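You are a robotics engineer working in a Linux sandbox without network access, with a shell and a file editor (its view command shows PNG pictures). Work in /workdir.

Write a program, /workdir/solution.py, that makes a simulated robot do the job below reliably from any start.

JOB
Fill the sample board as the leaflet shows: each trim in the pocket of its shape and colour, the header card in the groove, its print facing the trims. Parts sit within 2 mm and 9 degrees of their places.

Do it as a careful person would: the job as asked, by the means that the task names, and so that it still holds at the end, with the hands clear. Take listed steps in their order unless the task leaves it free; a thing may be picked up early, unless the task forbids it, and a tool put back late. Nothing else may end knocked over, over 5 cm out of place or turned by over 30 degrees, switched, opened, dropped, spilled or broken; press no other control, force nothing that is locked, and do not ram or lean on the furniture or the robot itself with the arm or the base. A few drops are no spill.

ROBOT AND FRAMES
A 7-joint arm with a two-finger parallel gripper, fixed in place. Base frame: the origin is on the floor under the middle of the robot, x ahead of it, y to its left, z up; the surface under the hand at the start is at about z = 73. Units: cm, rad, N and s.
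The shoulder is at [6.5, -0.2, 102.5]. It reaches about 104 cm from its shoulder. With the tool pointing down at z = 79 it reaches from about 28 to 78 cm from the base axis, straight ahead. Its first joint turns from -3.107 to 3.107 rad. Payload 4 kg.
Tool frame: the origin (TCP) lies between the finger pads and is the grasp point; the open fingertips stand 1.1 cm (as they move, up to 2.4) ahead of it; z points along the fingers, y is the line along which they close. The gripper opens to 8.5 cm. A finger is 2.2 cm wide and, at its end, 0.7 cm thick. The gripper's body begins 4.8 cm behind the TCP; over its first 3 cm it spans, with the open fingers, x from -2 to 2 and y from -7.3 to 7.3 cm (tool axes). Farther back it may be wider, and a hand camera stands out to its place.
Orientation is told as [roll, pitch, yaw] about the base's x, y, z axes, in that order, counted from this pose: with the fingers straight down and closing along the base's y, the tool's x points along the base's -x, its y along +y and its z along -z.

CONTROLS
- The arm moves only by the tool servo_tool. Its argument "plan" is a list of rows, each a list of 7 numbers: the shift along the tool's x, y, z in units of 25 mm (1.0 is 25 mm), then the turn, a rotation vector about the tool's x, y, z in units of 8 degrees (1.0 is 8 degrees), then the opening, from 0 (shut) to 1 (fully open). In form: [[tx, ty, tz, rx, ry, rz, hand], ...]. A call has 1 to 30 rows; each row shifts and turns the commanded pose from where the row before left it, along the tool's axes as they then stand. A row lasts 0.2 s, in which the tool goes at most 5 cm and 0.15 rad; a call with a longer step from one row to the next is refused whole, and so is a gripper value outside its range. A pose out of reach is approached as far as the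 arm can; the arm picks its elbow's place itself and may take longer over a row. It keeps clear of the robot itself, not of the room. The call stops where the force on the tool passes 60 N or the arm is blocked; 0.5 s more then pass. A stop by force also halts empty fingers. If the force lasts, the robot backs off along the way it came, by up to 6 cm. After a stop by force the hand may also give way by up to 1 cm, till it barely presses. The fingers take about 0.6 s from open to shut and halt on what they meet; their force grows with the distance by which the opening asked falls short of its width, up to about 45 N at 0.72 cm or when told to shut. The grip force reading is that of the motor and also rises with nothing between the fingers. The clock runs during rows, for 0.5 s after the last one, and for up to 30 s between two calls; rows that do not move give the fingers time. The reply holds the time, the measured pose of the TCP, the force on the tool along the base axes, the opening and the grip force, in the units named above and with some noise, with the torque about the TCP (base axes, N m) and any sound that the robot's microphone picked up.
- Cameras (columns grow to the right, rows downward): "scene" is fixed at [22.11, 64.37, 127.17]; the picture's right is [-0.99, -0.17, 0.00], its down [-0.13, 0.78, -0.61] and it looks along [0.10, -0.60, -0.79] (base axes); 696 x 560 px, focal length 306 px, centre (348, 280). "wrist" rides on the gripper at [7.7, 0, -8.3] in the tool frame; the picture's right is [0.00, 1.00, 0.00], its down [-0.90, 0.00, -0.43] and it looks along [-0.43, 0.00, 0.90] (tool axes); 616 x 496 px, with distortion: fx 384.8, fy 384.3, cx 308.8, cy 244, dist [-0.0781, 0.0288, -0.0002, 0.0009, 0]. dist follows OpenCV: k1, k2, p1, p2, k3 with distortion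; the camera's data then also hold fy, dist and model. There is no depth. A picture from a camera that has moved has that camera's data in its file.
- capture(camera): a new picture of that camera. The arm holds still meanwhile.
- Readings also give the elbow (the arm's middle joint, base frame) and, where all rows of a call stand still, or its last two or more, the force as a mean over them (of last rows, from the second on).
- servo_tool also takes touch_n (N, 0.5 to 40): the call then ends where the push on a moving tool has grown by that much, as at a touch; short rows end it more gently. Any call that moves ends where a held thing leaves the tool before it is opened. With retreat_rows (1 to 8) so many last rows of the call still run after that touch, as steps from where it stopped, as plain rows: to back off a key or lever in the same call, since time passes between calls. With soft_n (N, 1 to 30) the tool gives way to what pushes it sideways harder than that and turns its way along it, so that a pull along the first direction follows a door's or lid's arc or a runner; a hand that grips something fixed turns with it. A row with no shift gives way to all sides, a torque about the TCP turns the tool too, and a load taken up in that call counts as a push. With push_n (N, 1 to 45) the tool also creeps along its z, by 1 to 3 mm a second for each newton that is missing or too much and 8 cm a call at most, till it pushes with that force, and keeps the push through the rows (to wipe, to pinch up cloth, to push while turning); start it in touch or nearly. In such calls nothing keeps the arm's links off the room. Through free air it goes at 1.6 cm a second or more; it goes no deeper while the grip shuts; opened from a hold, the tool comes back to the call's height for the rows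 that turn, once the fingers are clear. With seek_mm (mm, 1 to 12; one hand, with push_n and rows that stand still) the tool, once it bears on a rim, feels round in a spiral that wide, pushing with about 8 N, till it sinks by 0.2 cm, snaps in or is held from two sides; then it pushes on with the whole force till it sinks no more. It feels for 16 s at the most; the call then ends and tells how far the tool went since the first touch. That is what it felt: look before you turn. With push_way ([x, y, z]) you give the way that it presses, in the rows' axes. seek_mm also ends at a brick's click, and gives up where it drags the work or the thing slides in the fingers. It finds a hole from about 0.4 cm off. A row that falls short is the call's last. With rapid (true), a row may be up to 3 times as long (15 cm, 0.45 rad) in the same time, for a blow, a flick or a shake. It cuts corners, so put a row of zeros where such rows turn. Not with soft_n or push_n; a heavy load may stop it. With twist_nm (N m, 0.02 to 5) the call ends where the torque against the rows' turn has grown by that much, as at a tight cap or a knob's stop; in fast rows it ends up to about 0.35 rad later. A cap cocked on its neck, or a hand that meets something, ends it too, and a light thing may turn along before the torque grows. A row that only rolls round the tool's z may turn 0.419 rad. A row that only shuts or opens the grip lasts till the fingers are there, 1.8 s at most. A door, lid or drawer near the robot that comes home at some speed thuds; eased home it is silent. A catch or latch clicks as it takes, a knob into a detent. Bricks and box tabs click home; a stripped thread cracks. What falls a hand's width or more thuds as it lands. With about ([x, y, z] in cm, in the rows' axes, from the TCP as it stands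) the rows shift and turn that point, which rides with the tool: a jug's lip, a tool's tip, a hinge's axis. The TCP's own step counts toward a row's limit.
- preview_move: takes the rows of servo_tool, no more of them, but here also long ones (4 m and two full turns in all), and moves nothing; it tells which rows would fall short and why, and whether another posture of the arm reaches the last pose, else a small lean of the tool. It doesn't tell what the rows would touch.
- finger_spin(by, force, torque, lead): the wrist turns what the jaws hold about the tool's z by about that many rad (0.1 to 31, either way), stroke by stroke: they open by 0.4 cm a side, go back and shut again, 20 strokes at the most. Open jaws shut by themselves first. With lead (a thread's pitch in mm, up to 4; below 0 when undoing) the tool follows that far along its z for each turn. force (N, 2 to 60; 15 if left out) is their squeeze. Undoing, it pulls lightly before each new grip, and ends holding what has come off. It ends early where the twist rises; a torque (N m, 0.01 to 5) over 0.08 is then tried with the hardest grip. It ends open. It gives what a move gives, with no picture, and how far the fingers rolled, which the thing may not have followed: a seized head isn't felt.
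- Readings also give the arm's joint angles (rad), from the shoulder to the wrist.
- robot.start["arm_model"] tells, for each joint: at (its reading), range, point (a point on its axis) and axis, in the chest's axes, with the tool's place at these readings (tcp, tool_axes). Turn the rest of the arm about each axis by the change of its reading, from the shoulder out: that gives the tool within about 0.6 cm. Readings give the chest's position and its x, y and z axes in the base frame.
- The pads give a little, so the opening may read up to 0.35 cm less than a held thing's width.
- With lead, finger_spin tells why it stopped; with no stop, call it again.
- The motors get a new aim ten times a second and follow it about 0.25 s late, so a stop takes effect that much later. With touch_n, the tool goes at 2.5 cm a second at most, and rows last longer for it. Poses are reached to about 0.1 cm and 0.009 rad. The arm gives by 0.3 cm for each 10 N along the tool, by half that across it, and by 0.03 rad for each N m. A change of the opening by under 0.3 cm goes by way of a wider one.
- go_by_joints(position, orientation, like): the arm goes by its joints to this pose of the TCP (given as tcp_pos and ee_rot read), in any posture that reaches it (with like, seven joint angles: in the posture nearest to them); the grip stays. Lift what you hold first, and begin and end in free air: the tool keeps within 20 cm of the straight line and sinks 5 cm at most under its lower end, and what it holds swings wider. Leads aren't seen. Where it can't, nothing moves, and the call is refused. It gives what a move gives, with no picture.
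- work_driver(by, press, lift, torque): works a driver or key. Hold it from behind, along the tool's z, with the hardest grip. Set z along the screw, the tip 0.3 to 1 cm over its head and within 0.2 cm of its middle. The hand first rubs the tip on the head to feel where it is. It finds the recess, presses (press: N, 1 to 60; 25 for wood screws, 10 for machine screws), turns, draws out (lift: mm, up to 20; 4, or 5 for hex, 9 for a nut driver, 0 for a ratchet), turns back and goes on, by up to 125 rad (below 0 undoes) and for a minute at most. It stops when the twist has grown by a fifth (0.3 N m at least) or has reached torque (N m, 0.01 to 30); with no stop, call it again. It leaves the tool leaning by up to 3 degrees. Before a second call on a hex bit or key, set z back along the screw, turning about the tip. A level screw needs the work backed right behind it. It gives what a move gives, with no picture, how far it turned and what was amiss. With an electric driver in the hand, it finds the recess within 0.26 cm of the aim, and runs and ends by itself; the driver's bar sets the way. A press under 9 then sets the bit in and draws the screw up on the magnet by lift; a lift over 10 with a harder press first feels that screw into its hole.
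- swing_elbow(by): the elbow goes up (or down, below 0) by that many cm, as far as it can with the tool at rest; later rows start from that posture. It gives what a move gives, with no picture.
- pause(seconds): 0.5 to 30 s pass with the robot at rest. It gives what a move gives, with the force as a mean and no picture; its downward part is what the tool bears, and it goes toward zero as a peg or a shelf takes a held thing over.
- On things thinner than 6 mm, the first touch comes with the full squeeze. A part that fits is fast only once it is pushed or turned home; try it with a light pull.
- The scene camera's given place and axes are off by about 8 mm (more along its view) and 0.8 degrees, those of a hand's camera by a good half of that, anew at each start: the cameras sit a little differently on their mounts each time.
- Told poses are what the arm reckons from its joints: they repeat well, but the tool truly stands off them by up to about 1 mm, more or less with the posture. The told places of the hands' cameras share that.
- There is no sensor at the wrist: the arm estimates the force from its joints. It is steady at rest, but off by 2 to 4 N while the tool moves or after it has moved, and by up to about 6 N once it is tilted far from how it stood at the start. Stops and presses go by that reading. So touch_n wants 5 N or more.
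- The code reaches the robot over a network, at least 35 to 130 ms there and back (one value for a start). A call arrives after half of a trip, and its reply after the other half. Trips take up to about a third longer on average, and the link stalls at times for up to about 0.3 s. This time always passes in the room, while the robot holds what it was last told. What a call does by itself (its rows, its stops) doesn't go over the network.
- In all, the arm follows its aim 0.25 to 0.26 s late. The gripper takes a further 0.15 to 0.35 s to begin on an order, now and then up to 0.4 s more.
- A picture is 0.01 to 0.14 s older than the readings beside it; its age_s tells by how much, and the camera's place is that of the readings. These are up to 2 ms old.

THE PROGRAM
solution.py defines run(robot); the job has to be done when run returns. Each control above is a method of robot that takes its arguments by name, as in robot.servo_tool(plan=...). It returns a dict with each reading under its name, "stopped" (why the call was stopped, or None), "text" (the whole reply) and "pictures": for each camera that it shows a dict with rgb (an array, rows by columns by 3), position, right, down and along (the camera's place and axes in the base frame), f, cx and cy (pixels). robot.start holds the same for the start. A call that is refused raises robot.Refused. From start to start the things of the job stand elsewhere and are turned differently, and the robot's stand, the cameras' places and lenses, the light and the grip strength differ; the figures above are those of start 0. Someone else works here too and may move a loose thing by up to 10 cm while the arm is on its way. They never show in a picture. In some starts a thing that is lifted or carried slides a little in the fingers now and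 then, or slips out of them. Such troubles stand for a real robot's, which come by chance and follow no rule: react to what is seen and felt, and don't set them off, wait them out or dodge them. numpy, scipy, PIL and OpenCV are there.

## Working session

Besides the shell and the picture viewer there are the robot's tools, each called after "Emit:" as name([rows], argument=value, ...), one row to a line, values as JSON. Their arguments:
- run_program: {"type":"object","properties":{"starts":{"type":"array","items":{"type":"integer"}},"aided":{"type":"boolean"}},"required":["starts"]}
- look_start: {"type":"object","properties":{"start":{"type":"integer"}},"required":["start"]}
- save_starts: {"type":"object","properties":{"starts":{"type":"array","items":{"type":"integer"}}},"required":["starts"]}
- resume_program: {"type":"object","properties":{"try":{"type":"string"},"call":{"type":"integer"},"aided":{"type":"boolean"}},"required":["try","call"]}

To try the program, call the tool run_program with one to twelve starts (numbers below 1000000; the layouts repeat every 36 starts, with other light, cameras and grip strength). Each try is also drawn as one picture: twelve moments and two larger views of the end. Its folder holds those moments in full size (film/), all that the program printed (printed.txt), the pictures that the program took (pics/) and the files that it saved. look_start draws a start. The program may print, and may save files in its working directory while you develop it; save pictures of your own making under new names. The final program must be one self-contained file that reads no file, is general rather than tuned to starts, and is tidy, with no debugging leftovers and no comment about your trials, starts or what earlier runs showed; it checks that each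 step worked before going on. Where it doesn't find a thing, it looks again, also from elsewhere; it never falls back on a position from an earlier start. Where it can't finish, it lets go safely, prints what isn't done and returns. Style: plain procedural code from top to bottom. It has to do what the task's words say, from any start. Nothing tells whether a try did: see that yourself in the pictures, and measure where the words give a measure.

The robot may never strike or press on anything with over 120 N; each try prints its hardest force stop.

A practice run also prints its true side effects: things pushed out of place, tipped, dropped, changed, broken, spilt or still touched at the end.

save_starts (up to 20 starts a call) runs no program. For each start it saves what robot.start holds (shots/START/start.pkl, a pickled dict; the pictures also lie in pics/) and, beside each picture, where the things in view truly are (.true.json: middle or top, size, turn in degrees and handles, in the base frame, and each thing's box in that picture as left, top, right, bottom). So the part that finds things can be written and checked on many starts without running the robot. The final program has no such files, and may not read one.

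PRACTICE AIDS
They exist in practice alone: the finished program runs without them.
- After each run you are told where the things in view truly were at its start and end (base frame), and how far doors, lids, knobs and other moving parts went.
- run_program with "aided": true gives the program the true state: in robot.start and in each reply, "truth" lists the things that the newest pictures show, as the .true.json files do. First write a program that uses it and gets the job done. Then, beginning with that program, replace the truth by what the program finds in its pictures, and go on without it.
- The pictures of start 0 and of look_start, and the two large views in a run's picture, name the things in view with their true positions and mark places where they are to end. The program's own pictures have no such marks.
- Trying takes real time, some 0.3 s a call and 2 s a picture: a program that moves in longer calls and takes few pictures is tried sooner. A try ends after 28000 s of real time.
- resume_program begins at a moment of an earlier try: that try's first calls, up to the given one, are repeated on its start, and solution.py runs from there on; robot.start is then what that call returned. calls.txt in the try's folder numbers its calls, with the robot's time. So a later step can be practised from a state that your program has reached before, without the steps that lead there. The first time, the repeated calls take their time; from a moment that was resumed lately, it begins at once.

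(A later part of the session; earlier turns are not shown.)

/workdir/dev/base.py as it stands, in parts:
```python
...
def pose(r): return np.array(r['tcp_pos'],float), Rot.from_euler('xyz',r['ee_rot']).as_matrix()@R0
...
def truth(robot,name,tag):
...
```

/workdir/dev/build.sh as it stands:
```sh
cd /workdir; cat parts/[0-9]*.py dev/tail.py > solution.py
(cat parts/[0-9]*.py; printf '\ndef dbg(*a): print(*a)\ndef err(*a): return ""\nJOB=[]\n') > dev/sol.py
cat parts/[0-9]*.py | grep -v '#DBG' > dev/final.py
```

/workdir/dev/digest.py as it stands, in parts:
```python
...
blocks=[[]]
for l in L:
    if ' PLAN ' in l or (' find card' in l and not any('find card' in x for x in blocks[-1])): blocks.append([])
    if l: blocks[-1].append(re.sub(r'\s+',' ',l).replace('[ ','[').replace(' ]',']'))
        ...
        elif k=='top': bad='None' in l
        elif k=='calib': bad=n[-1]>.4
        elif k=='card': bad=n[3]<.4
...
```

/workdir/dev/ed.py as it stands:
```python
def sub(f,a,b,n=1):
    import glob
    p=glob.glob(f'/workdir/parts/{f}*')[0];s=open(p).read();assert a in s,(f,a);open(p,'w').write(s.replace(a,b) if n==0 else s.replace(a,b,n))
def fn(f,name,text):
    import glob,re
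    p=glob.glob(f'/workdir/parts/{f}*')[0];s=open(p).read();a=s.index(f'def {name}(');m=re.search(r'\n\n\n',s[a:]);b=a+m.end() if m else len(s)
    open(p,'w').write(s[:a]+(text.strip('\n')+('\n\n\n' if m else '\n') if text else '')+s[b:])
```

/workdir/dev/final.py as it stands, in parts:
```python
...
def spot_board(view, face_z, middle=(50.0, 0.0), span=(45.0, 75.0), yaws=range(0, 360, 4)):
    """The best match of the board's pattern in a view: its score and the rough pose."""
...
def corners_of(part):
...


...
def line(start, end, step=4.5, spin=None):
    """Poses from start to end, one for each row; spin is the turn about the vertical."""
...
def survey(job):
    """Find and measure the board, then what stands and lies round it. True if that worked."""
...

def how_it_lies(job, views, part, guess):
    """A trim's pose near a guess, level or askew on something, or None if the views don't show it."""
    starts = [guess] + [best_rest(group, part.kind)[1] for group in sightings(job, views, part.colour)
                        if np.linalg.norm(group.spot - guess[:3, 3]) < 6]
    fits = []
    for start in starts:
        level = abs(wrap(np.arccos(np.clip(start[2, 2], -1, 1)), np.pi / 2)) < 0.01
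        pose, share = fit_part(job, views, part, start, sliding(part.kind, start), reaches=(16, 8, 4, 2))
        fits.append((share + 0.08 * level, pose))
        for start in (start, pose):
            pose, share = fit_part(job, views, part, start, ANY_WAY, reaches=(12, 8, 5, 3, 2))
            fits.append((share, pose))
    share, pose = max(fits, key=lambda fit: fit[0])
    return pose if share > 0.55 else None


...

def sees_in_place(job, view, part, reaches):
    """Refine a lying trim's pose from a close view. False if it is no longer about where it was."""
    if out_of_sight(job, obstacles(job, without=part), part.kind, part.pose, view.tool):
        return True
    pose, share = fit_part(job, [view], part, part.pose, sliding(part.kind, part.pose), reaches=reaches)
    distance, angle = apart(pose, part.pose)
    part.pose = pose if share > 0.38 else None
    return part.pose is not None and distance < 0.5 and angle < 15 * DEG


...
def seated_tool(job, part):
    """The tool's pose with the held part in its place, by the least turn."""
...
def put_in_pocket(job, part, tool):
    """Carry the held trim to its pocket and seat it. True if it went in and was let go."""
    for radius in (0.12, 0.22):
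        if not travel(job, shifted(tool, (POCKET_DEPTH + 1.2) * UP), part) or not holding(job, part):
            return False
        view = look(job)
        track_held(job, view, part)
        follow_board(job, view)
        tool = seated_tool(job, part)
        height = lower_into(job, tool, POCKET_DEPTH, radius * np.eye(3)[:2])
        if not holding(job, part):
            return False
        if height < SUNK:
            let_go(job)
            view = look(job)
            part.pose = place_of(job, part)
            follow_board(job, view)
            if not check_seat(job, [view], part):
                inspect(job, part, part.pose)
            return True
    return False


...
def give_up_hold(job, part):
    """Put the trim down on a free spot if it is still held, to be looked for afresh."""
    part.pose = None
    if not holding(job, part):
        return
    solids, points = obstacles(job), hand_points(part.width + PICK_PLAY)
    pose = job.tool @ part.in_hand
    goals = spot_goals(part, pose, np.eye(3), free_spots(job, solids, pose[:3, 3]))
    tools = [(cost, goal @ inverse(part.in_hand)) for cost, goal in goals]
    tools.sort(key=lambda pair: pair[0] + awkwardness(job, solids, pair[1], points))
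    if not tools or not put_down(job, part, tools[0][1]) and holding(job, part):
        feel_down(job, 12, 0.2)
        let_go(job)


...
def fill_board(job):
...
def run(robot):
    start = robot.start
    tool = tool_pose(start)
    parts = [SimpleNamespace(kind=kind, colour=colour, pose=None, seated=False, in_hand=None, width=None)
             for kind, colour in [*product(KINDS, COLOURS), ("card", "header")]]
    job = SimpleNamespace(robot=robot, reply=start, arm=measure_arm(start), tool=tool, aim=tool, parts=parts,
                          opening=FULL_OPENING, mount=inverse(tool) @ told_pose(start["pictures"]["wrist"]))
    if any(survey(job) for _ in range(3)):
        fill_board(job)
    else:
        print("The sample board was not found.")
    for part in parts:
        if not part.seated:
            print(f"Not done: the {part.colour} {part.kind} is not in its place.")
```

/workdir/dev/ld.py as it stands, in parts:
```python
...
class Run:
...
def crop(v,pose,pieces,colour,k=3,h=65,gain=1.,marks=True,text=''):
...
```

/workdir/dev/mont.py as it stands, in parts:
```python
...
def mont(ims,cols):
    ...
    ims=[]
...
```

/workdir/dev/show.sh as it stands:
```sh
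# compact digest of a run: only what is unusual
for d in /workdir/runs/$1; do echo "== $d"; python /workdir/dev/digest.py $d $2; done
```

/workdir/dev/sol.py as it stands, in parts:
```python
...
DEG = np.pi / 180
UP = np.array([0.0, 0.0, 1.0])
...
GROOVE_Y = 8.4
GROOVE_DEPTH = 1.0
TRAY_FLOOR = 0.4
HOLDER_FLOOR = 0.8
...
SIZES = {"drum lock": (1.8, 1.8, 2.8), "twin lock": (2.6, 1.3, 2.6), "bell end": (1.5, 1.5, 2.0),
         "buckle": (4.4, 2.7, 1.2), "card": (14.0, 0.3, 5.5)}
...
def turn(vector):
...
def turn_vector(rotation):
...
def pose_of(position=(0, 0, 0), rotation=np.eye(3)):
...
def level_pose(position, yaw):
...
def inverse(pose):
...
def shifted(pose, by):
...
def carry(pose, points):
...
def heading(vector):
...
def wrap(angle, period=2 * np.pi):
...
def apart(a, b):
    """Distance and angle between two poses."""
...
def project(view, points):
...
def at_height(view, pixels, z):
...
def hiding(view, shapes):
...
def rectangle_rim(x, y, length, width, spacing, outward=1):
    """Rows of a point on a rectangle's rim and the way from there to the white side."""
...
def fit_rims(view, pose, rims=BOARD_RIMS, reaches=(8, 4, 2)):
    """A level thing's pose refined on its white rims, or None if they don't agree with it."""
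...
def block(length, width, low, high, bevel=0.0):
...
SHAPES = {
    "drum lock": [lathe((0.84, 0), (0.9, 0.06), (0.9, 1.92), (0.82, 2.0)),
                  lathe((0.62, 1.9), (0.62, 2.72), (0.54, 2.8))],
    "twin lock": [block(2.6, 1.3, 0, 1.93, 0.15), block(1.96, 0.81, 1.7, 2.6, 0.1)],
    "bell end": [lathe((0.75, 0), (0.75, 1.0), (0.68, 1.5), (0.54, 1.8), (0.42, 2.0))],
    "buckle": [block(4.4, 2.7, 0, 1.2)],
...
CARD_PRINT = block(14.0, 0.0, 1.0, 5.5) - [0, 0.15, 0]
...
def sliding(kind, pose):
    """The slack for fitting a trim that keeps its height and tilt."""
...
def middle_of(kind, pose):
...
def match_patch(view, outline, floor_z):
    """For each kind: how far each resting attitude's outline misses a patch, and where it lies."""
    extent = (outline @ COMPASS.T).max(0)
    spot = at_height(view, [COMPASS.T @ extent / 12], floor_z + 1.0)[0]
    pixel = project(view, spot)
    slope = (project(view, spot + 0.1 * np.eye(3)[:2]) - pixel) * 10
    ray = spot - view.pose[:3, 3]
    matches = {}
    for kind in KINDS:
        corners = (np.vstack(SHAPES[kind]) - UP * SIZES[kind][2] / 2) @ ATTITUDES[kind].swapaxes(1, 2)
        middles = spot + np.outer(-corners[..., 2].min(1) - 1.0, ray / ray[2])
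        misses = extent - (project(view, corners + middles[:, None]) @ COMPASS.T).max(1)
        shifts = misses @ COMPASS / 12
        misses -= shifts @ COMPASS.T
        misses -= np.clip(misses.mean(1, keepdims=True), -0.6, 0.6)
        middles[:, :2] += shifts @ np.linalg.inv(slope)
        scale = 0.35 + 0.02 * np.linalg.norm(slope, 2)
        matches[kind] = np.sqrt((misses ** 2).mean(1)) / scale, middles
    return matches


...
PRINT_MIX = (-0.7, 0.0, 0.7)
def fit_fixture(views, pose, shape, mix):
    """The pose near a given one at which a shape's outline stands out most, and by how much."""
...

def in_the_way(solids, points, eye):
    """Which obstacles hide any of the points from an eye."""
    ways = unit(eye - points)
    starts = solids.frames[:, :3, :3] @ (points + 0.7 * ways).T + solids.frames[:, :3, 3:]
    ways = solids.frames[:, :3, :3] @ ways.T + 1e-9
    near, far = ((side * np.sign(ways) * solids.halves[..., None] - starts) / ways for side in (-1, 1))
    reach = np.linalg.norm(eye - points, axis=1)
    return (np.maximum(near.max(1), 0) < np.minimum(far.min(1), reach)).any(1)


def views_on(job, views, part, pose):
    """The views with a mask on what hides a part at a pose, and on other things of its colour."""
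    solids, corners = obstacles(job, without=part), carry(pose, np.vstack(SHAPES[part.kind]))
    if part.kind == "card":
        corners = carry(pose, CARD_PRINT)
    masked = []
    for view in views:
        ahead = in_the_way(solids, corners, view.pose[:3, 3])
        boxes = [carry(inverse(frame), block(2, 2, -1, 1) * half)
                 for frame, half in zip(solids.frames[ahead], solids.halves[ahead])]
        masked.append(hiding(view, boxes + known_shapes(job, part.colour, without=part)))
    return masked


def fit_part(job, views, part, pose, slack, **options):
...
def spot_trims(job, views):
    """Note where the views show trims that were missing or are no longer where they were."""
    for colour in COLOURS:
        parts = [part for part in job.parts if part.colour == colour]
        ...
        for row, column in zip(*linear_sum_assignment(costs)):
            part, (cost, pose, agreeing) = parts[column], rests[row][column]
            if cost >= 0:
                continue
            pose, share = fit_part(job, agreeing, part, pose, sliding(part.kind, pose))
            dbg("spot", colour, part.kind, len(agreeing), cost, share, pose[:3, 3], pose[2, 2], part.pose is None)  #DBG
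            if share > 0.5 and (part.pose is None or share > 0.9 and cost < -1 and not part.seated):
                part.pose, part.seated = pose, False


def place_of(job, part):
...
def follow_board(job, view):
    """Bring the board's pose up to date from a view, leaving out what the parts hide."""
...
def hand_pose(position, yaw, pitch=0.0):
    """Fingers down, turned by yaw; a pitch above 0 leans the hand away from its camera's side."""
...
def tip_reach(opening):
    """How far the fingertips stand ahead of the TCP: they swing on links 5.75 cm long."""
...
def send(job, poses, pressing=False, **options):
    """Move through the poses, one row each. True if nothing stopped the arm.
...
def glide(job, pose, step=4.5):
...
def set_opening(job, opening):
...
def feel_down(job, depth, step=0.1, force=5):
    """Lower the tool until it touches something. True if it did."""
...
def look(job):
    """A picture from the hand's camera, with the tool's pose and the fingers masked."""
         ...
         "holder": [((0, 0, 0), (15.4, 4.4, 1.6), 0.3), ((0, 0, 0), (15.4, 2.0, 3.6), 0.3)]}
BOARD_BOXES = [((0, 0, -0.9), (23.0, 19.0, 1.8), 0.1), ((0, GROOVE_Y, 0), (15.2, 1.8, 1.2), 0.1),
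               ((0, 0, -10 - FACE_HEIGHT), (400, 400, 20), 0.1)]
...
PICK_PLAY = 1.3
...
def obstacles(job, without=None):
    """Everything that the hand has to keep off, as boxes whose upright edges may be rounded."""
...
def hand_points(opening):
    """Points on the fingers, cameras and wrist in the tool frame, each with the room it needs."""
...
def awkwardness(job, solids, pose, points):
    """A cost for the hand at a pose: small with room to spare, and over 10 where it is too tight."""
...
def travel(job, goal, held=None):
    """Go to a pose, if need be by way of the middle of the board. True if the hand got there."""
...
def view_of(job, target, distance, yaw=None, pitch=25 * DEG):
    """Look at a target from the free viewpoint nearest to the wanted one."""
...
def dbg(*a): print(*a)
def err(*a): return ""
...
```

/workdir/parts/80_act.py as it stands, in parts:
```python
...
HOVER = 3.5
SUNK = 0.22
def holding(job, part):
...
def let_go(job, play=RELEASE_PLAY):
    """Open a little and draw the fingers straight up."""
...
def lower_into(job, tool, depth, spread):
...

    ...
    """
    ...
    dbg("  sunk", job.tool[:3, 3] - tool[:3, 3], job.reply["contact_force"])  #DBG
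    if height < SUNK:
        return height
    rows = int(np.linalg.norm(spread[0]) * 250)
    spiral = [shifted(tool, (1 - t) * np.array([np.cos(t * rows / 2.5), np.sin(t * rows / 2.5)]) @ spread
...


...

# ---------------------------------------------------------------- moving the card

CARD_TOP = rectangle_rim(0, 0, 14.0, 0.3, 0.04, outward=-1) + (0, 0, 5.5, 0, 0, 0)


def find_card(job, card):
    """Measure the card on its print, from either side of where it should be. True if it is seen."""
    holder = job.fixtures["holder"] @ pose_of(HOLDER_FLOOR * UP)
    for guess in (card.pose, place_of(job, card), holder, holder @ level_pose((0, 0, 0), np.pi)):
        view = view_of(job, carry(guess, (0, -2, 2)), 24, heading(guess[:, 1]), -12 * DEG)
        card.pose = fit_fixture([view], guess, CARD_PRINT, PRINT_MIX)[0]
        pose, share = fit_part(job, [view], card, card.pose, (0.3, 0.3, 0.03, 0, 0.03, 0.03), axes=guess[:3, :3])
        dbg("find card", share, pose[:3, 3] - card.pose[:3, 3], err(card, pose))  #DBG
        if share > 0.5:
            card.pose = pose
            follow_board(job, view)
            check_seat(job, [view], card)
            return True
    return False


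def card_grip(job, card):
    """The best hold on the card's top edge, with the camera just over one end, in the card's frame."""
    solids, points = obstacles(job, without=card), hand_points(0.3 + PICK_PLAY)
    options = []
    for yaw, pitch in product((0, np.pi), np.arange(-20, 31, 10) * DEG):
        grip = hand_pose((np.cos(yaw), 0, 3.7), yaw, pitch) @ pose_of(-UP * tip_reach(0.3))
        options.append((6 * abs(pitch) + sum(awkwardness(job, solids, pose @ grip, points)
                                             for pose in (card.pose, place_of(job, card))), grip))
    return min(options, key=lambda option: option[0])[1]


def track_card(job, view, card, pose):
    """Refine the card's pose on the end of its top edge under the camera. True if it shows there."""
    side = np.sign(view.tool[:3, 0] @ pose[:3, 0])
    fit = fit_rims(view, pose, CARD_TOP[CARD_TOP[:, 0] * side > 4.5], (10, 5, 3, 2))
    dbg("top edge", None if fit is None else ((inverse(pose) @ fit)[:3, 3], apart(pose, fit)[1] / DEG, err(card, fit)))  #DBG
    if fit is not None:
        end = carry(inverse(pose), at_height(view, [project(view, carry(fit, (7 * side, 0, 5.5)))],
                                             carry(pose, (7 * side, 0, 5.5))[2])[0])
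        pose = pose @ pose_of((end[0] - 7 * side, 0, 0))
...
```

```bash
cd /workdir/dev && cat > t17.py <<'E'
from ld import *
R=Run('010_start9');ims=[]
for p in (49,50,69):
    job,v=R(p);q=job.P['yellow bell end'];pose=pose_of([26.346,33.68,73.368])
    w=views_on(job,[v],q,pose)[0]
    S=obstacles(job,without=q);a=in_the_way(S,carry(pose,np.vstack(SHAPES[q.kind])),v.pose[:3,3])
    print(p,fit_part(job,[v],q,pose,sliding(q.kind,pose))[1],S.halves[a])
    ims.append(crop(w,pose,SHAPES[q.kind],q.colour,k=2,h=80,gain=1.2,text=str(p)))
cv2.imwrite('../v/a.png',mont(ims,4))
# whole survey offline, all runs
for d in ('010_start3','010_start7','010_start9','010_start14'):
    R=Run(d);J=R(15)[0];V=[];T={}
    for x in J.parts[:-1]: x.pose=None
    for p in range(2,15):
        job,v=R(p);job.mount=J.mount;V.append(look(job));T.update(v.truth)
    L=[];sol.dbg=lambda *a:L.append(a)
    spot_trims(J,V);print(d,[(a[1],a[2],a[3],round(a[4],2),round(a[5],2)) for a in L if a[5]<.75 or a[4]>-1.5],'missing',[q.colour+q.kind for q in J.parts if q.pose is None])
E
python t17.py
```

```text
49 0.0 [[6.45 0.45 1.1 ]]
50 0.0 [[6.45 0.45 1.1 ]]
69 0.9736842105263158 [[6.45 0.45 1.1 ]]
010_start3 [('yellow', 'buckle', 1, -0.16, 1.0)] missing ['greenbuckle']
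010_start7 [('red', 'twin lock', 1, -1.46, 0.92), ('red', 'bell end', 1, -1.15, 1.0)] missing []
010_start9 [('yellow', 'buckle', 1, -0.78, 0.99), ('blue', 'drum lock', 1, -0.18, 0.78)] missing ['greenbuckle']
010_start14 [('red', 'twin lock', 1, -0.74, 1.0), ('green', 'buckle', 2, -0.32, 0.99), ('blue', 'buckle', 1, -0.84, 1.0)] missing []
```

View /workdir/v/a.png

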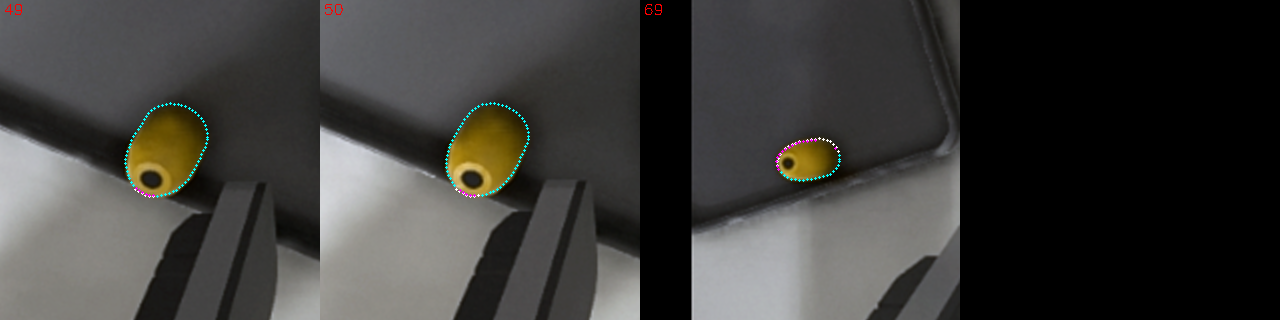

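```bash
cd /workdir/dev && cat > /tmp/e2.py <<'E'
import sys; sys.path.insert(0,'/workdir/dev')
from ed import *
fn('40','in_the_way','''
def in_the_way(solids, points, eye):
    """Which obstacles stand on the eye's side of the points and hide any of them."""
    local = solids.frames[:, :3, :3] @ np.vstack([points, eye]).T + solids.frames[:, :3, 3:]
    points, eye, halves = local[..., :-1], local[..., -1:], solids.halves[..., None]
    middle, ways = points.mean(2, keepdims=True), eye - points + 1e-9
    ahead = ((np.clip(middle, -halves, halves) - middle) * (eye - middle)).sum((1, 2)) > 0
    near, far = ((side * np.sign(ways) * halves - points) / ways for side in (-1, 1))
    hit = np.maximum(near.max(1), 0.7 / np.linalg.norm(ways, axis=1)) < np.minimum(far.min(1), 1)
    return ahead & hit.any(1)
''')
sub('40','''    if part.kind == "card":
        corners = carry(pose, CARD_PRINT)
''','')
E
python /tmp/e2.py; sh build.sh; python t17.py; python t16.py 010_start9 green_buckle ../v/b.png;  python t16.py 010_start14 blue_buckle ../v/c.png; python -c "
import cv2,numpy as np
a,b=cv2.imread('../v/b.png'),cv2.imread('../v/c.png');w=max(a.shape[1],b.shape[1])
cv2.imwrite('../v/a.png',np.vstack([np.pad(x,((0,0),(0,w-x.shape[1]),(0,0))) for x in (a,b)]))"
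```

```text
49 0.923469387755102 []
50 0.9387755102040817 []
69 0.9508196721311475 []
010_start3 [('yellow', 'buckle', 1, -0.16, 1.0)] missing ['greenbuckle']
010_start7 [('red', 'twin lock', 1, -1.46, 0.92), ('red', 'bell end', 1, -1.15, 1.0)] missing []
010_start9 [('yellow', 'buckle', 1, -0.78, 0.99), ('blue', 'drum lock', 1, -0.18, 0.78)] missing ['greenbuckle']
010_start14 [('red', 'twin lock', 1, -0.74, 1.0), ('green', 'buckle', 2, -0.32, 0.99), ('blue', 'buckle', 1, -0.84, 1.0)] missing []
[49.75 49.64 73.97] [2, 9, 10, 11] {'drum lock': 0.3, 'twin lock': 0.7, 'bell end': -5.1, 'buckle': 1.9} [18.4, 23.1, 19.4, 21.4]
[31.26 33.4  74.37] [2, 3, 7, 8, 9] {'drum lock': -0.2, 'twin lock': -6.5, 'bell end': 0.7, 'buckle': 1.4} [15.7, 14.6, 11.6, 9.1, 10.4]
[27.66 21.8  73.97] [7] {'drum lock': 0.4, 'twin lock': 0.3, 'bell end': 0.5, 'buckle': 0.0} [2.2]
[54.49 -0.79 73.97] [7, 14] {'drum lock': -2.3, 'twin lock': -0.7, 'bell end': 0.3, 'buckle': 0.6} [20.0, 3.6]
[54.7  66.63 73.97] [11] {'drum lock': 0.2, 'twin lock': 0.3, 'bell end': 0.1, 'buckle': 0.6} [33.5]
{'name': 'green buckle', 'centre': [27.6, 21.8, 73.6], 'size': [4.4, 2.7, 1.2], 'yaw': 141.0, 'tilt': 0, 'foot_top_z': [73.0, 74.2]}
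[ 45.17 -38.73  74.42] [2, 11, 12, 13, 14] {'drum lock': 0.3, 'twin lock': 0.8, 'bell end': -8.5, 'buckle': 2.3} [19.6, 27.1, 23.6, 15.1, 19.0]
[ 57.27 -41.67  74.42] [11, 12, 13, 14] {'drum lock': -0.8, 'twin lock': -6.2, 'bell end': 0.6, 'buckle': 1.0} [15.6, 6.5, 7.0, 15.4]
[ 73.58 -43.15  74.02] [11] {'drum lock': 0.1, 'twin lock': 0.0, 'bell end': 0.2, 'buckle': 0.3} [17.7]
[ 57.92 -48.56  74.02] [12, 13] {'drum lock': -3.0, 'twin lock': 0.2, 'bell end': -0.2, 'buckle': 0.8} [13.9, 14.7]
[ 74.62 -42.34  74.02] [12] {'drum lock': 0.4, 'twin lock': 0.3, 'bell end': 0.5, 'buckle': -0.8} [1.2]
{'name': 'blue buckle', 'centre': [74.5, -42.3, 73.6], 'size': [4.4, 2.7, 1.2], 'yaw': -139.0, 'tilt': 0, 'foot_top_z': [73.0, 74.2]}
```

View /workdir/v/a.png

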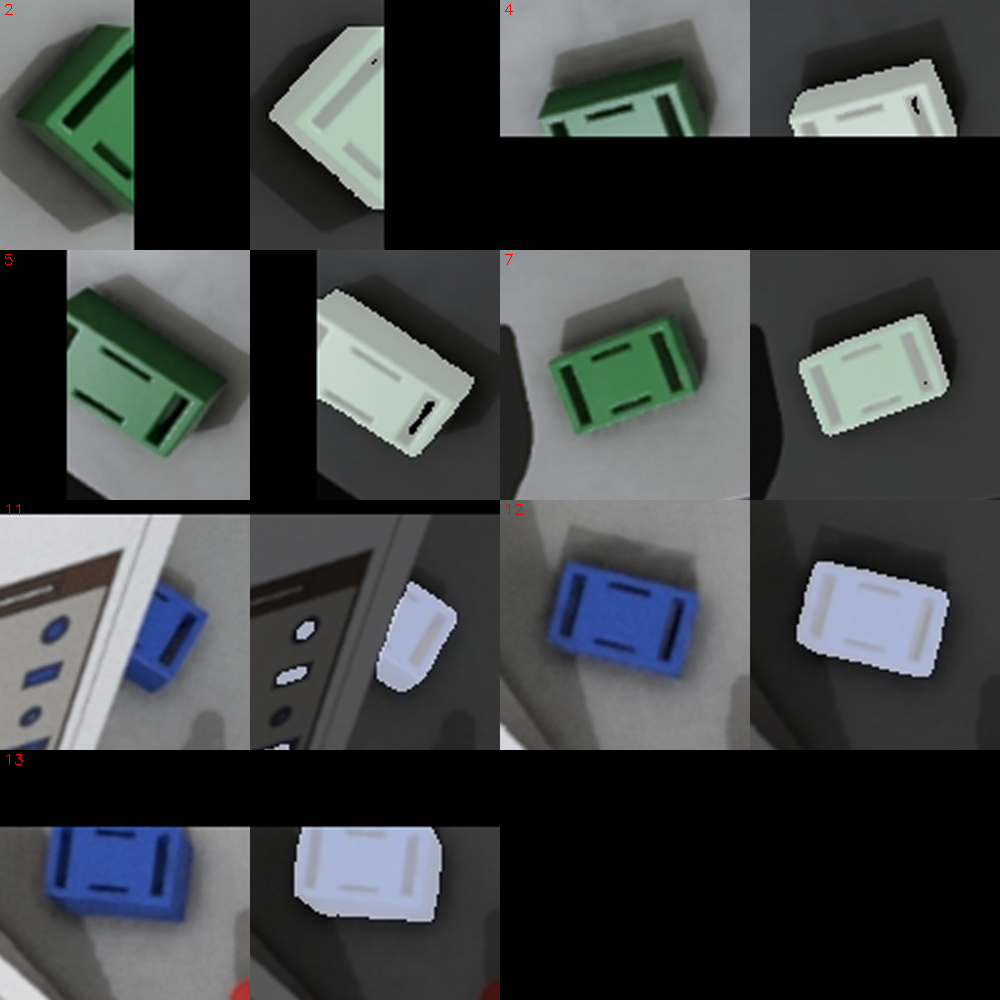

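```bash
cd /workdir/dev && cat > /tmp/e3.py <<'E'
import sys; sys.path.insert(0,'/workdir/dev')
from ed import *
sub('30','scale = 0.35 + 0.02 * np.linalg.norm(slope, 2)','scale = 0.35 + 0.01 * max(SIZES[kind][0], 2.0) * np.linalg.norm(slope, 2)')
sub('40','''            if cost >= 0:
''','''            if cost > 0.03:
''')
sub('40','''            if share > 0.5 and (part.pose is None or share > 0.9 and cost < -1 and not part.seated):
''','''            found = part.pose is None and share > (0.5 if cost < 0 else 0.8)
            if found or share > 0.9 and cost < -1 and not part.seated:
''')
sub('00','GROOVE_DEPTH = 1.0','GROOVE_DEPTH = 0.8')
sub('60','((0, GROOVE_Y, 0), (15.2, 1.8, 1.2), 0.1)','((0, GROOVE_Y, 0), (15.2, 1.8, 0.8), 0.1)')
p='/workdir/parts/80_act.py';s=open(p).read();a=s.index('# ---------------------------------------------------------------- moving the card')
open(p,'w').write(s[:a])
open('/workdir/parts/85_card.py','w').write('''# ---------------------------------------------------------------- moving the card

CARD_TOP = rectangle_rim(0, 0, 14.0, 0.3, 0.04, outward=-1) + (0, 0, 5.5, 0, 0, 0)


def tipped(pose, side, angle):
    """The card's pose turned in its plane about the bottom corner on that side, which stays lowest."""
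    corner = pose_of((7.0 * side, 0, 0))
    return pose @ corner @ pose_of(rotation=turn((0, side * angle, 0))) @ inverse(corner)


def front_view(job, pose):
    return view_of(job, carry(pose, (0, -2, 2)), 24, heading(pose[:, 1]), -12 * DEG)


def fit_card(job, view, card, pose, slack):
    """The card's pose refined on the top and the sides of its print, and the share that agrees."""
    view = hiding(view, [carry(pose, block(16.0, 0.6, -0.5, 1.3))])
    return fit_part(job, [view], card, pose, slack, axes=pose[:3, :3], reaches=(10, 5, 3, 2))


def card_in_groove(job, card):
    """Look for the card in the groove, level or with a corner up on its end. True if it is there."""
    view = front_view(job, place_of(job, card))
    follow_board(job, view)
    place = place_of(job, card)
    fits = [fit_card(job, view, card, tipped(place, side, GROOVE_DEPTH / 14), (0.3, 0.02, 0.02, 0.05, 0.002, 0))
            for side in (0, -1, 1)]
    pose, share = max(fits, key=lambda fit: fit[1])
    off = middle_of("card", pose) - middle_of("card", place)
    dbg("groove card", np.array([fit[1] for fit in fits]), off @ place[:3, :3], turn_vector((inverse(place) @ pose)[:3, :3]) / DEG)  #DBG
    card.pose = pose if share > 0.6 else None
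    card.seated = share > 0.6 and np.linalg.norm(off) < 0.2
    return share > 0.6


def card_in_holder(job, card):
    """Look for the card's print on either side of its holder. True if it is there."""
    for yaw in (0, np.pi):
        guess = job.fixtures["holder"] @ level_pose(HOLDER_FLOOR * UP, yaw)
        view = front_view(job, guess)
        follow_board(job, view)
        guess = fit_fixture([view], guess, CARD_PRINT, PRINT_MIX)[0]
        pose, share = fit_card(job, view, card, guess, (0.3, 0.3, 0.02, 0, 0.01, 0.03))
        dbg("holder card", share, pose[:3, 3] - guess[:3, 3], err(card, pose))  #DBG
        if share > 0.6:
            card.pose = pose
            job.fixtures["holder"] = level_pose(np.r_[pose[:2, 3], job.table_z], heading(pose[:, 0]))
            return True
    return False


def card_grip(job, card):
    """The best hold on the card's top edge, with the camera just over one end, in the card's frame."""
    solids, points = obstacles(job, without=card), hand_points(0.3 + PICK_PLAY)
    options = []
    for yaw, pitch in product((0, np.pi), np.arange(-20, 31, 10) * DEG):
        grip = hand_pose((np.cos(yaw), 0, 3.7), yaw, pitch) @ pose_of(-UP * tip_reach(0.3))
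        options.append((6 * abs(pitch) + sum(awkwardness(job, solids, pose @ grip, points)
                                             for pose in (card.pose, place_of(job, card))), grip))
    dbg("card grip", min(option[0] for option in options))  #DBG
    return min(options, key=lambda option: option[0])[1]


def track_card(view, card, pose):
    """Refine the card's pose on the end of its top edge under the camera. True if it shows there."""
    end = np.array([7 * np.sign(view.tool[:3, 0] @ pose[:3, 0]), 0, 5.5])
    fit = fit_rims(view, pose, CARD_TOP[CARD_TOP[:, 0] / end[0] > 0.65], (14, 7, 3, 2))
    dbg("top edge", None if fit is None else ((inverse(pose) @ fit)[:3, 3], apart(pose, fit)[1] / DEG))  #DBG
    if fit is not None:
        seen = at_height(view, [project(view, carry(fit, end))], carry(pose, end)[2])[0]
        pose = pose @ pose_of((carry(inverse(pose), seen) - end) * (1, 0, 0))
        dbg("  end", carry(inverse(pose), seen), err(card, pose))  #DBG
    card.pose, card.in_hand = pose, inverse(view.tool) @ pose
    return fit is not None


def pick_up_card(job, card):
    """Take the card by its top edge and draw it up. True if it is in the fingers."""
    grip = card_grip(job, card)
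    job.opening = 0.3 + PICK_PLAY
    if not travel(job, shifted(card.pose @ grip, HOVER * UP)) or not track_card(look(job), card, card.pose):
        return False
    if not feel_down(job, HOVER, 0.3, force=7):
        set_opening(job, 0.0)
        card.in_hand, card.width = inverse(grip), 0.3
        dbg("closed", job.reply["opening"], job.reply["contact_force"])  #DBG
        if holding(job, card):
            glide(job, shifted(job.aim, 1.5 * UP), 0.3)
            return holding(job, card)
    let_go(job, PICK_PLAY)
    return False


def square_card(job, card):
    """Stand the held card on the groove's front rail, which sets it level between the pads, and
    measure it there. True if that worked."""
    rail = pose_of((0, -0.5, GROOVE_DEPTH))
    if not (travel(job, shifted(place_of(job, card) @ rail @ inverse(card.in_hand), 1.5 * UP), card)
            and feel_down(job, 2.1, force=7) and holding(job, card)):
        return False
    view = look(job)
    card.pose = job.tool @ card.in_hand
    follow_board(job, view)
    slid = card.pose[2, 3] - (place_of(job, card) @ rail)[2, 3]
    dbg("on rail", slid, job.reply["contact_force"])  #DBG
    return track_card(view, card, shifted(card.pose, -slid * UP))


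def slot_card(job, card, reach):
    """Dip one corner into the groove, slide it up to the groove's end and lay the card level.

    reach is how far it feels to the sides and toward that end. Gives the height at which it stays.
    """
    place = place_of(job, card)
    side = 1 if (job.arm.shoulder - place[:3, 3]) @ place[:3, 0] > 0 else -1

    def tool(x, y, z, angle):
        return tipped(place @ pose_of((side * x, y, z)), side, angle * DEG) @ inverse(card.in_hand)

    send(job, [shifted(job.aim, 0.6 * UP)] + [tool(-0.5, 0, z, 4) for z in (1.4, 1.3, 1.1, 1.1)])
    dip = [tool(-0.5, 0.7 * reach * np.sin(row * np.pi / 4) * (1 - row / 30), 0.9 - row / 40, 4)
           for row in range(21)]
    slide = [tool(x, 0, 0.4, 4) for x in np.linspace(-0.4, reach, 6)]
    lay = [tool(reach, 0, 0.3 + angle / 40, angle) for angle in np.arange(4, -0.1, -0.5)]
    if send(job, dip + slide + lay, pressing=True, touch_n=12):
        dbg("  laid", (inverse(tool(0, 0, 0, 0) @ card.in_hand) @ job.tool @ card.in_hand)[:3, 3], job.reply["contact_force"] @ place[:3, :3], side)  #DBG
        look(job)  #DBG
        send(job, [tool(reach * max(z, 0) / 0.3, 0, z, 0) for z in np.arange(0.25, -0.12, -0.05)],
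             pressing=True, touch_n=8)
    dbg("  slotted", (inverse(place) @ job.tool @ card.in_hand)[:3, 3], job.reply["contact_force"] @ place[:3, :3])  #DBG
    return (job.tool @ card.in_hand)[2, 3] - place[2, 3]


def put_in_groove(job, card):
    """Seat the held card in the groove, or else stand it back in its holder, and let go."""
    for reach, enough in ((0.14, 0.15), (0.25, 0.15), (0.14, 0.5), (0.3, 0.5)):
        if square_card(job, card) and slot_card(job, card, reach) < enough or not holding(job, card):
            break
    else:
        holder = job.fixtures["holder"] @ pose_of(HOLDER_FLOOR * UP)
        travel(job, shifted(holder @ inverse(card.in_hand), 2.0 * UP), card)
        feel_down(job, 2.2)
    let_go(job, PICK_PLAY)


def place_card(job, card):
    for attempt in range(6):
        places = (card_in_groove, card_in_holder) if attempt else (card_in_holder, card_in_groove)
        if not any(found(job, card) for found in places) or card.seated:
            return
        if pick_up_card(job, card):
            put_in_groove(job, card)


''')
sub('80','''    if height < SUNK:
        return height
''','''    if height < 0.12:
        return height
''')
E
python /tmp/e3.py; sh build.sh; cat > t18.py <<'E'
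from ld import *
import re
for d in ('010_start3','010_start7','010_start9','010_start14'):
    R=Run(d);P=[int(l.split()[1][1:]) for l in R.lines if 'find card' in l]
    for i,p in enumerate(P):
        job,v=R(p);sol.front_view=lambda *a:v;L=[];sol.dbg=lambda *a:L.append(a)
        card=job.parts[-1]
        if i==0:
            r=card_in_holder(job,card);t=v.truth.get('header card');print(d,p,'holder',r,L[-1][1:3],t and (middle_of('card',card.pose)-t['centre'],wrap(heading(card.pose[:,0])/DEG-t['yaw'],180)))
        else:
            r=card_in_groove(job,card);print('   ',p,r,card.seated,*L[-1][1:])
E
python t18.py
```

```text
010_start3 87 holder True (0.8821656050955414, array([ 0.04,  0.03, -0.  ])) None
    94 True False [0.54 0.78 0.44] [ 0.06 -0.05  0.41] [ 1.01 -3.19  0.03]
    100 True False [0.53 0.8  0.44] [ 0.04 -0.04  0.41] [ 0.76 -3.22  0.02]
    101 True False [0.54 0.77 0.42] [ 0.05 -0.04  0.41] [ 0.82 -3.23  0.02]
    102 True False [0.46 0.83 0.45] [ 0.04 -0.05  0.41] [ 1.04 -3.13  0.03]
    103 False False [0. 0. 0.] [0. 0. 0.] [0. 0. 0.]
    106 False False [0.17 0.31 0.13] [-0.07  0.01  0.4 ] [-0.2  -3.31 -0.01]
    107 True False [0.49 0.75 0.5 ] [0.14 0.13 0.42] [-2.62 -3.24 -0.07]
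    108 True False [0.48 0.82 0.44] [ 0.04 -0.03  0.41] [ 0.66 -3.18  0.02]
    110 True False [0.54 0.76 0.5 ] [ 0.06 -0.08  0.41] [ 1.66 -3.26  0.05]
    111 True False [0.46 0.74 0.51] [0.16 0.13 0.42] [-2.8  -3.21 -0.08]
    112 True False [0.55 0.81 0.44] [-0.02 -0.09  0.4 ] [ 1.77 -3.16  0.05]
    114 True False [0.48 0.82 0.44] [ 0.07 -0.07  0.41] [ 1.45 -3.18  0.04]
    115 False False [0.49 0.58 0.5 ] [0.12 0.01 0.41] [-0.22 -3.09 -0.01]
    116 True False [0.47 0.84 0.46] [-0.   -0.07  0.4 ] [ 1.4  -3.17  0.04]
    118 True False [0.48 0.83 0.43] [ 0.07 -0.07  0.41] [ 1.43 -3.22  0.04]
    119 True False [0.48 0.77 0.52] [0.15 0.13 0.42] [-2.78 -3.24 -0.08]
    120 True False [0.49 0.86 0.44] [ 0.01 -0.07  0.4 ] [ 1.34 -3.17  0.04]
    122 True False [0.44 0.81 0.44] [ 0.06 -0.07  0.41] [ 1.47 -3.27  0.04]
    123 True False [0.53 0.69 0.43] [ 0.03 -0.06  0.4 ] [ 1.15 -3.23  0.03]
    124 True False [0.56 0.8  0.53] [0.16 0.09 0.43] [-2.15 -3.19 -0.06]
    126 True False [0.55 0.77 0.39] [ 0.01 -0.11  0.4 ] [ 2.25 -3.21  0.06]
    127 True False [0.51 0.68 0.48] [ 0.01 -0.05  0.41] [ 1.06 -3.23  0.03]
    128 True False [0.53 0.77 0.48] [-0.   -0.11  0.4 ] [ 2.28 -3.15  0.07]
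    129 False False [0. 0. 0.] [0. 0. 0.] [0. 0. 0.]
    132 False False [0. 0. 0.] [0. 0. 0.] [0. 0. 0.]
    133 True False [0.5  0.72 0.47] [ 0.05 -0.05  0.41] [ 0.96 -3.23  0.03]
    134 True False [0.5  0.82 0.45] [ 0.03 -0.05  0.41] [ 0.96 -3.19  0.03]
    135 False False [0. 0. 0.] [0. 0. 0.] [0. 0. 0.]
010_start7 79 holder True (0.9782608695652174, array([ 0.03,  0.03, -0.  ])) None
    86 True False [0.41 0.94 0.37] [-0.01 -0.08  0.4 ] [ 1.68 -3.28  0.05]
    90 True True [0.91 0.38 0.46] [-0.07 -0.05 -0.01] [ 0.94 -0.16  0.  ]
    94 True True [0.9  0.41 0.48] [-0.07 -0.07 -0.01] [ 1.5  -0.06  0.  ]
    98 True False [0.87 0.49 0.45] [-0.15 -0.16 -0.01] [ 3.27 -0.01  0.  ]
    102 True True [0.89 0.44 0.46] [ 0.04 -0.08 -0.01] [ 1.68  0.07 -0.  ]
    111 True False [0.38 0.97 0.37] [ 0.1  -0.04  0.41] [ 0.78 -3.27  0.02]
    115 True True [0.92 0.38 0.49] [-0.01 -0.02 -0.01] [ 0.52 -0.04  0.  ]
010_start9 101 holder True (0.9713375796178344, array([ 0.07,  0.05, -0.01])) None
    105 True True [0.8  0.37 0.24] [-0.05 -0.05 -0.01] [ 1.13 -0.02 -0.  ]
    109 True True [0.74 0.44 0.43] [-0.01 -0.03 -0.01] [ 0.73 -0.02 -0.  ]
010_start14 100 holder True (0.9754601226993865, array([ 0.07, -0.02, -0.  ])) (array([-0.08, -0.  ,  0.07]), 0.47340180868462767)
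    104 True True [0.83 0.43 0.38] [ 0.01 -0.03 -0.01] [ 0.66 -0.1   0.  ]
```

```bash
cd /workdir && for d in runs/010_*; do echo $d $(grep -c " board " $d/dbg.txt); grep -B1 "board None" $d/dbg.txt | grep -v -e "board None" -e "^--" | awk '{print $2,$3,$4}' | tr '\n' ';'; echo; done; python - <<'E'
import re,glob,numpy as np
for d in sorted(glob.glob('/workdir/runs/010_*')):
    L=open(d+'/dbg.txt').read().split('\n');A=[]
    for i,l in enumerate(L):
        if ' board (' in l and ' held ' in L[i-1]: A.append([float(x) for x in re.findall(r'-?\d+\.\d*',l)])
    print(d,np.abs(A).max(0),np.std(A,0).round(3))
E
```

```text
runs/010_start14 39

runs/010_start3 52

runs/010_start7 57
p111 find card;
runs/010_start9 41

/workdir/runs/010_start14 [0.11  0.056 0.069 0.22 ] [0.036 0.022 0.027 0.111]
/workdir/runs/010_start3 [0.092 0.059 0.072 0.16 ] [0.031 0.029 0.025 0.058]
/workdir/runs/010_start7 [0.031 0.074 0.051 0.109] [0.016 0.029 0.019 0.055]
/workdir/runs/010_start9 [0.055 0.059 0.051 0.12 ] [0.026 0.026 0.019 0.052]
```

```bash
cd /workdir && ls parts && grep -n "share > 0.6" parts/85_card.py && sed -n '/^def follow_board/,$p' parts/40_room.py && sed -n '/^def send/,/^def glide/p' parts/50_arm.py
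```

```text
00_head.py
10_camera.py
20_board.py
30_trims.py
40_room.py
50_arm.py
60_plan.py
70_survey.py
80_act.py
85_card.py
90_run.py
32:    card.pose = pose if share > 0.6 else None
33:    card.seated = share > 0.6 and np.linalg.norm(off) < 0.2
34:    return share > 0.6
46:        if share > 0.6:
def follow_board(job, view):
    """Bring the board's pose up to date from a view, leaving out what the parts hide."""
    view = hiding(view, [np.maximum(corners_of(part), (-np.inf, -np.inf, job.board[2, 3] + 0.2))
                         for part in job.parts if part.pose is not None])
    board = fit_rims(view, job.board)
    if board is None:
        board = fit_rims(view, job.board, reaches=(25, 12, 6, 3, 2))
    dbg("board", None if board is None else (board[:3, 3] - job.board[:3, 3], wrap(heading(board[:, 0]) - heading(job.board[:, 0])) / DEG))  #DBG
    if board is not None:
        job.board = board
        for part in job.parts:
            if part.seated:
                part.pose = place_of(job, part)


def send(job, poses, pressing=False, **options):
    """Move through the poses, one row each. True if nothing stopped the arm.

    Rows count from the commanded pose, which isn't told; job.aim follows it from the readings.
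    """
    for first in range(0, len(poses), 30):
        rows = []
        for pose in poses[first:first + 30]:
            step = inverse(job.aim) @ pose
            rows.append(np.r_[step[:3, 3] / 2.5, turn_vector(step[:3, :3]) / (8 * DEG),
                              min(job.opening / FULL_OPENING, 1.0)].tolist())
            job.aim = pose
        job.reply = job.robot.servo_tool(plan=rows, **options)
        job.tool = tool_pose(job.reply)
        distance, angle = apart(job.aim, job.tool)
        if job.reply["stopped"] or distance > 1.5 or angle > 0.06:
            dbg("STOP", str(job.reply["stopped"])[:60], distance, angle, job.reply["contact_force"], job.reply["opening"], job.reply["joint angles"])  #DBG
            touched = "touch_n" in options and angle < 0.02
            job.aim = pose_of(job.tool[:3, 3], job.aim[:3, :3]) if touched else job.tool
            return False
    if not pressing:
        error = inverse(job.aim) @ job.tool
        job.aim = job.aim @ pose_of(error[:3, 3] * (0.4 if distance < 0.15 else 0.9),
                                    turn(0.15 * turn_vector(error[:3, :3])))
    return True


def glide(job, pose, step=4.5):
```

```bash
cd /workdir/dev && cat > /tmp/e4.py <<'E'
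import sys; sys.path.insert(0,'/workdir/dev')
from ed import *
sub('85','''    card.pose = pose if share > 0.6 else None
    card.seated = share > 0.6 and np.linalg.norm(off) < 0.2
    return share > 0.6
''','''    card.pose = pose if share > 0.5 else None
    card.seated = share > 0.5 and (abs(off) < (0.3, 0.18, 0.2)).all()
    return share > 0.5
''')
sub('85','off = middle_of("card", pose) - middle_of("card", place)','off = (middle_of("card", pose) - middle_of("card", place)) @ place[:3, :3]')
sub('85','fits]), off @ place[:3, :3],','fits]), off,')
sub('50','''    """Move through the poses, one row each. True if nothing stopped the arm.
''','''    """Move through the poses, with a row or more for each. True if nothing stopped the arm.
''')
sub('50','''    for first in range(0, len(poses), 30):
''','''    poses = [pose for start, end in zip([job.aim] + poses, poses) for pose in line(start, end, 4.8)]
    for first in range(0, len(poses), 30):
''')
fn('40','follow_board','''
def follow_board(job, view, guess=None):
    """Bring the board's pose up to date from a view, leaving out what the parts hide. True if it shows."""
    guess = job.board if guess is None else guess
    view = hiding(view, [np.maximum(corners_of(part), (-np.inf, -np.inf, job.board[2, 3] + 0.2))
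                         for part in job.parts if part.pose is not None])
    board = fit_rims(view, guess)
    if board is None:
        board = fit_rims(view, guess, reaches=(25, 12, 6, 3, 2))
    dbg("board", None if board is None else (board[:3, 3] - job.board[:3, 3], wrap(heading(board[:, 0]) - heading(job.board[:, 0])) / DEG))  #DBG
    if board is not None:
        job.board = board
        for part in job.parts:
            if part.seated:
                part.pose = place_of(job, part)
    return board is not None
''')
sub('70','''def how_it_lies(''','''def regain_board(job):
    """Find the board afresh from higher up, with the grip as it is."""
    glide(job, shifted(job.aim, 12 * UP), 2.5)
    view = look(job)
    follow_board(job, view, spot_board(view, job.board[2, 3], job.board[:2, 3], (30, 30))[1])


def how_it_lies(''')
sub('80','''    for radius in (0.12, 0.22):
        if not travel(''','''    for attempt, radius in enumerate((0.12, 0.22)):
        if not travel(''')
sub('80','''        follow_board(job, view)
        tool = seated_tool(job, part)
''','''        if not follow_board(job, view) and attempt == 0:
            regain_board(job)
            tool = seated_tool(job, part)
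            continue
        tool = seated_tool(job, part)
''')
sub('90','''        follow_board(job, view)
        doubtful =''','''        if not follow_board(job, view):
            regain_board(job)
        doubtful =''')
sub('90','''    if any(survey(job) for _ in range(3)):
        fill_board(job)
    else:
        print("The sample board was not found.")
''','''    try:
        if any(survey(job) for _ in range(3)):
            fill_board(job)
        else:
            print("The sample board was not found.")
    except robot.Refused as refusal:
        print(f"The robot refused a move: {refusal}")
        job.aim = job.tool
        if job.opening == 0:
            set_down_here(job)
''')
sub('80','''        feel_down(job, 12, 0.2)
        let_go(job)
''','''        set_down_here(job)
''')
sub('80','''def sees_in_place(''','''def set_down_here(job):
    feel_down(job, job.tool[2, 3] - job.table_z, 0.2)
    let_go(job)


def sees_in_place(''')
E
python /tmp/e4.py; sh build.sh; python - <<'E'
s=open('/workdir/dev/digest.py').read()
s=s.replace("(' find card' in l and not any('find card' in x for x in blocks[-1]))","(' holder card' in l and not any('holder card' in x for x in blocks[-1]))")
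s=s.replace("elif k=='calib': bad=n[-1]>.4","elif k=='calib': bad=n[-1]>.12")
open('/workdir/dev/digest.py','w').write(s)
E
python -m pyflakes final.py 2>/dev/null; python -c "import sol"
```

```text
(no output)
```

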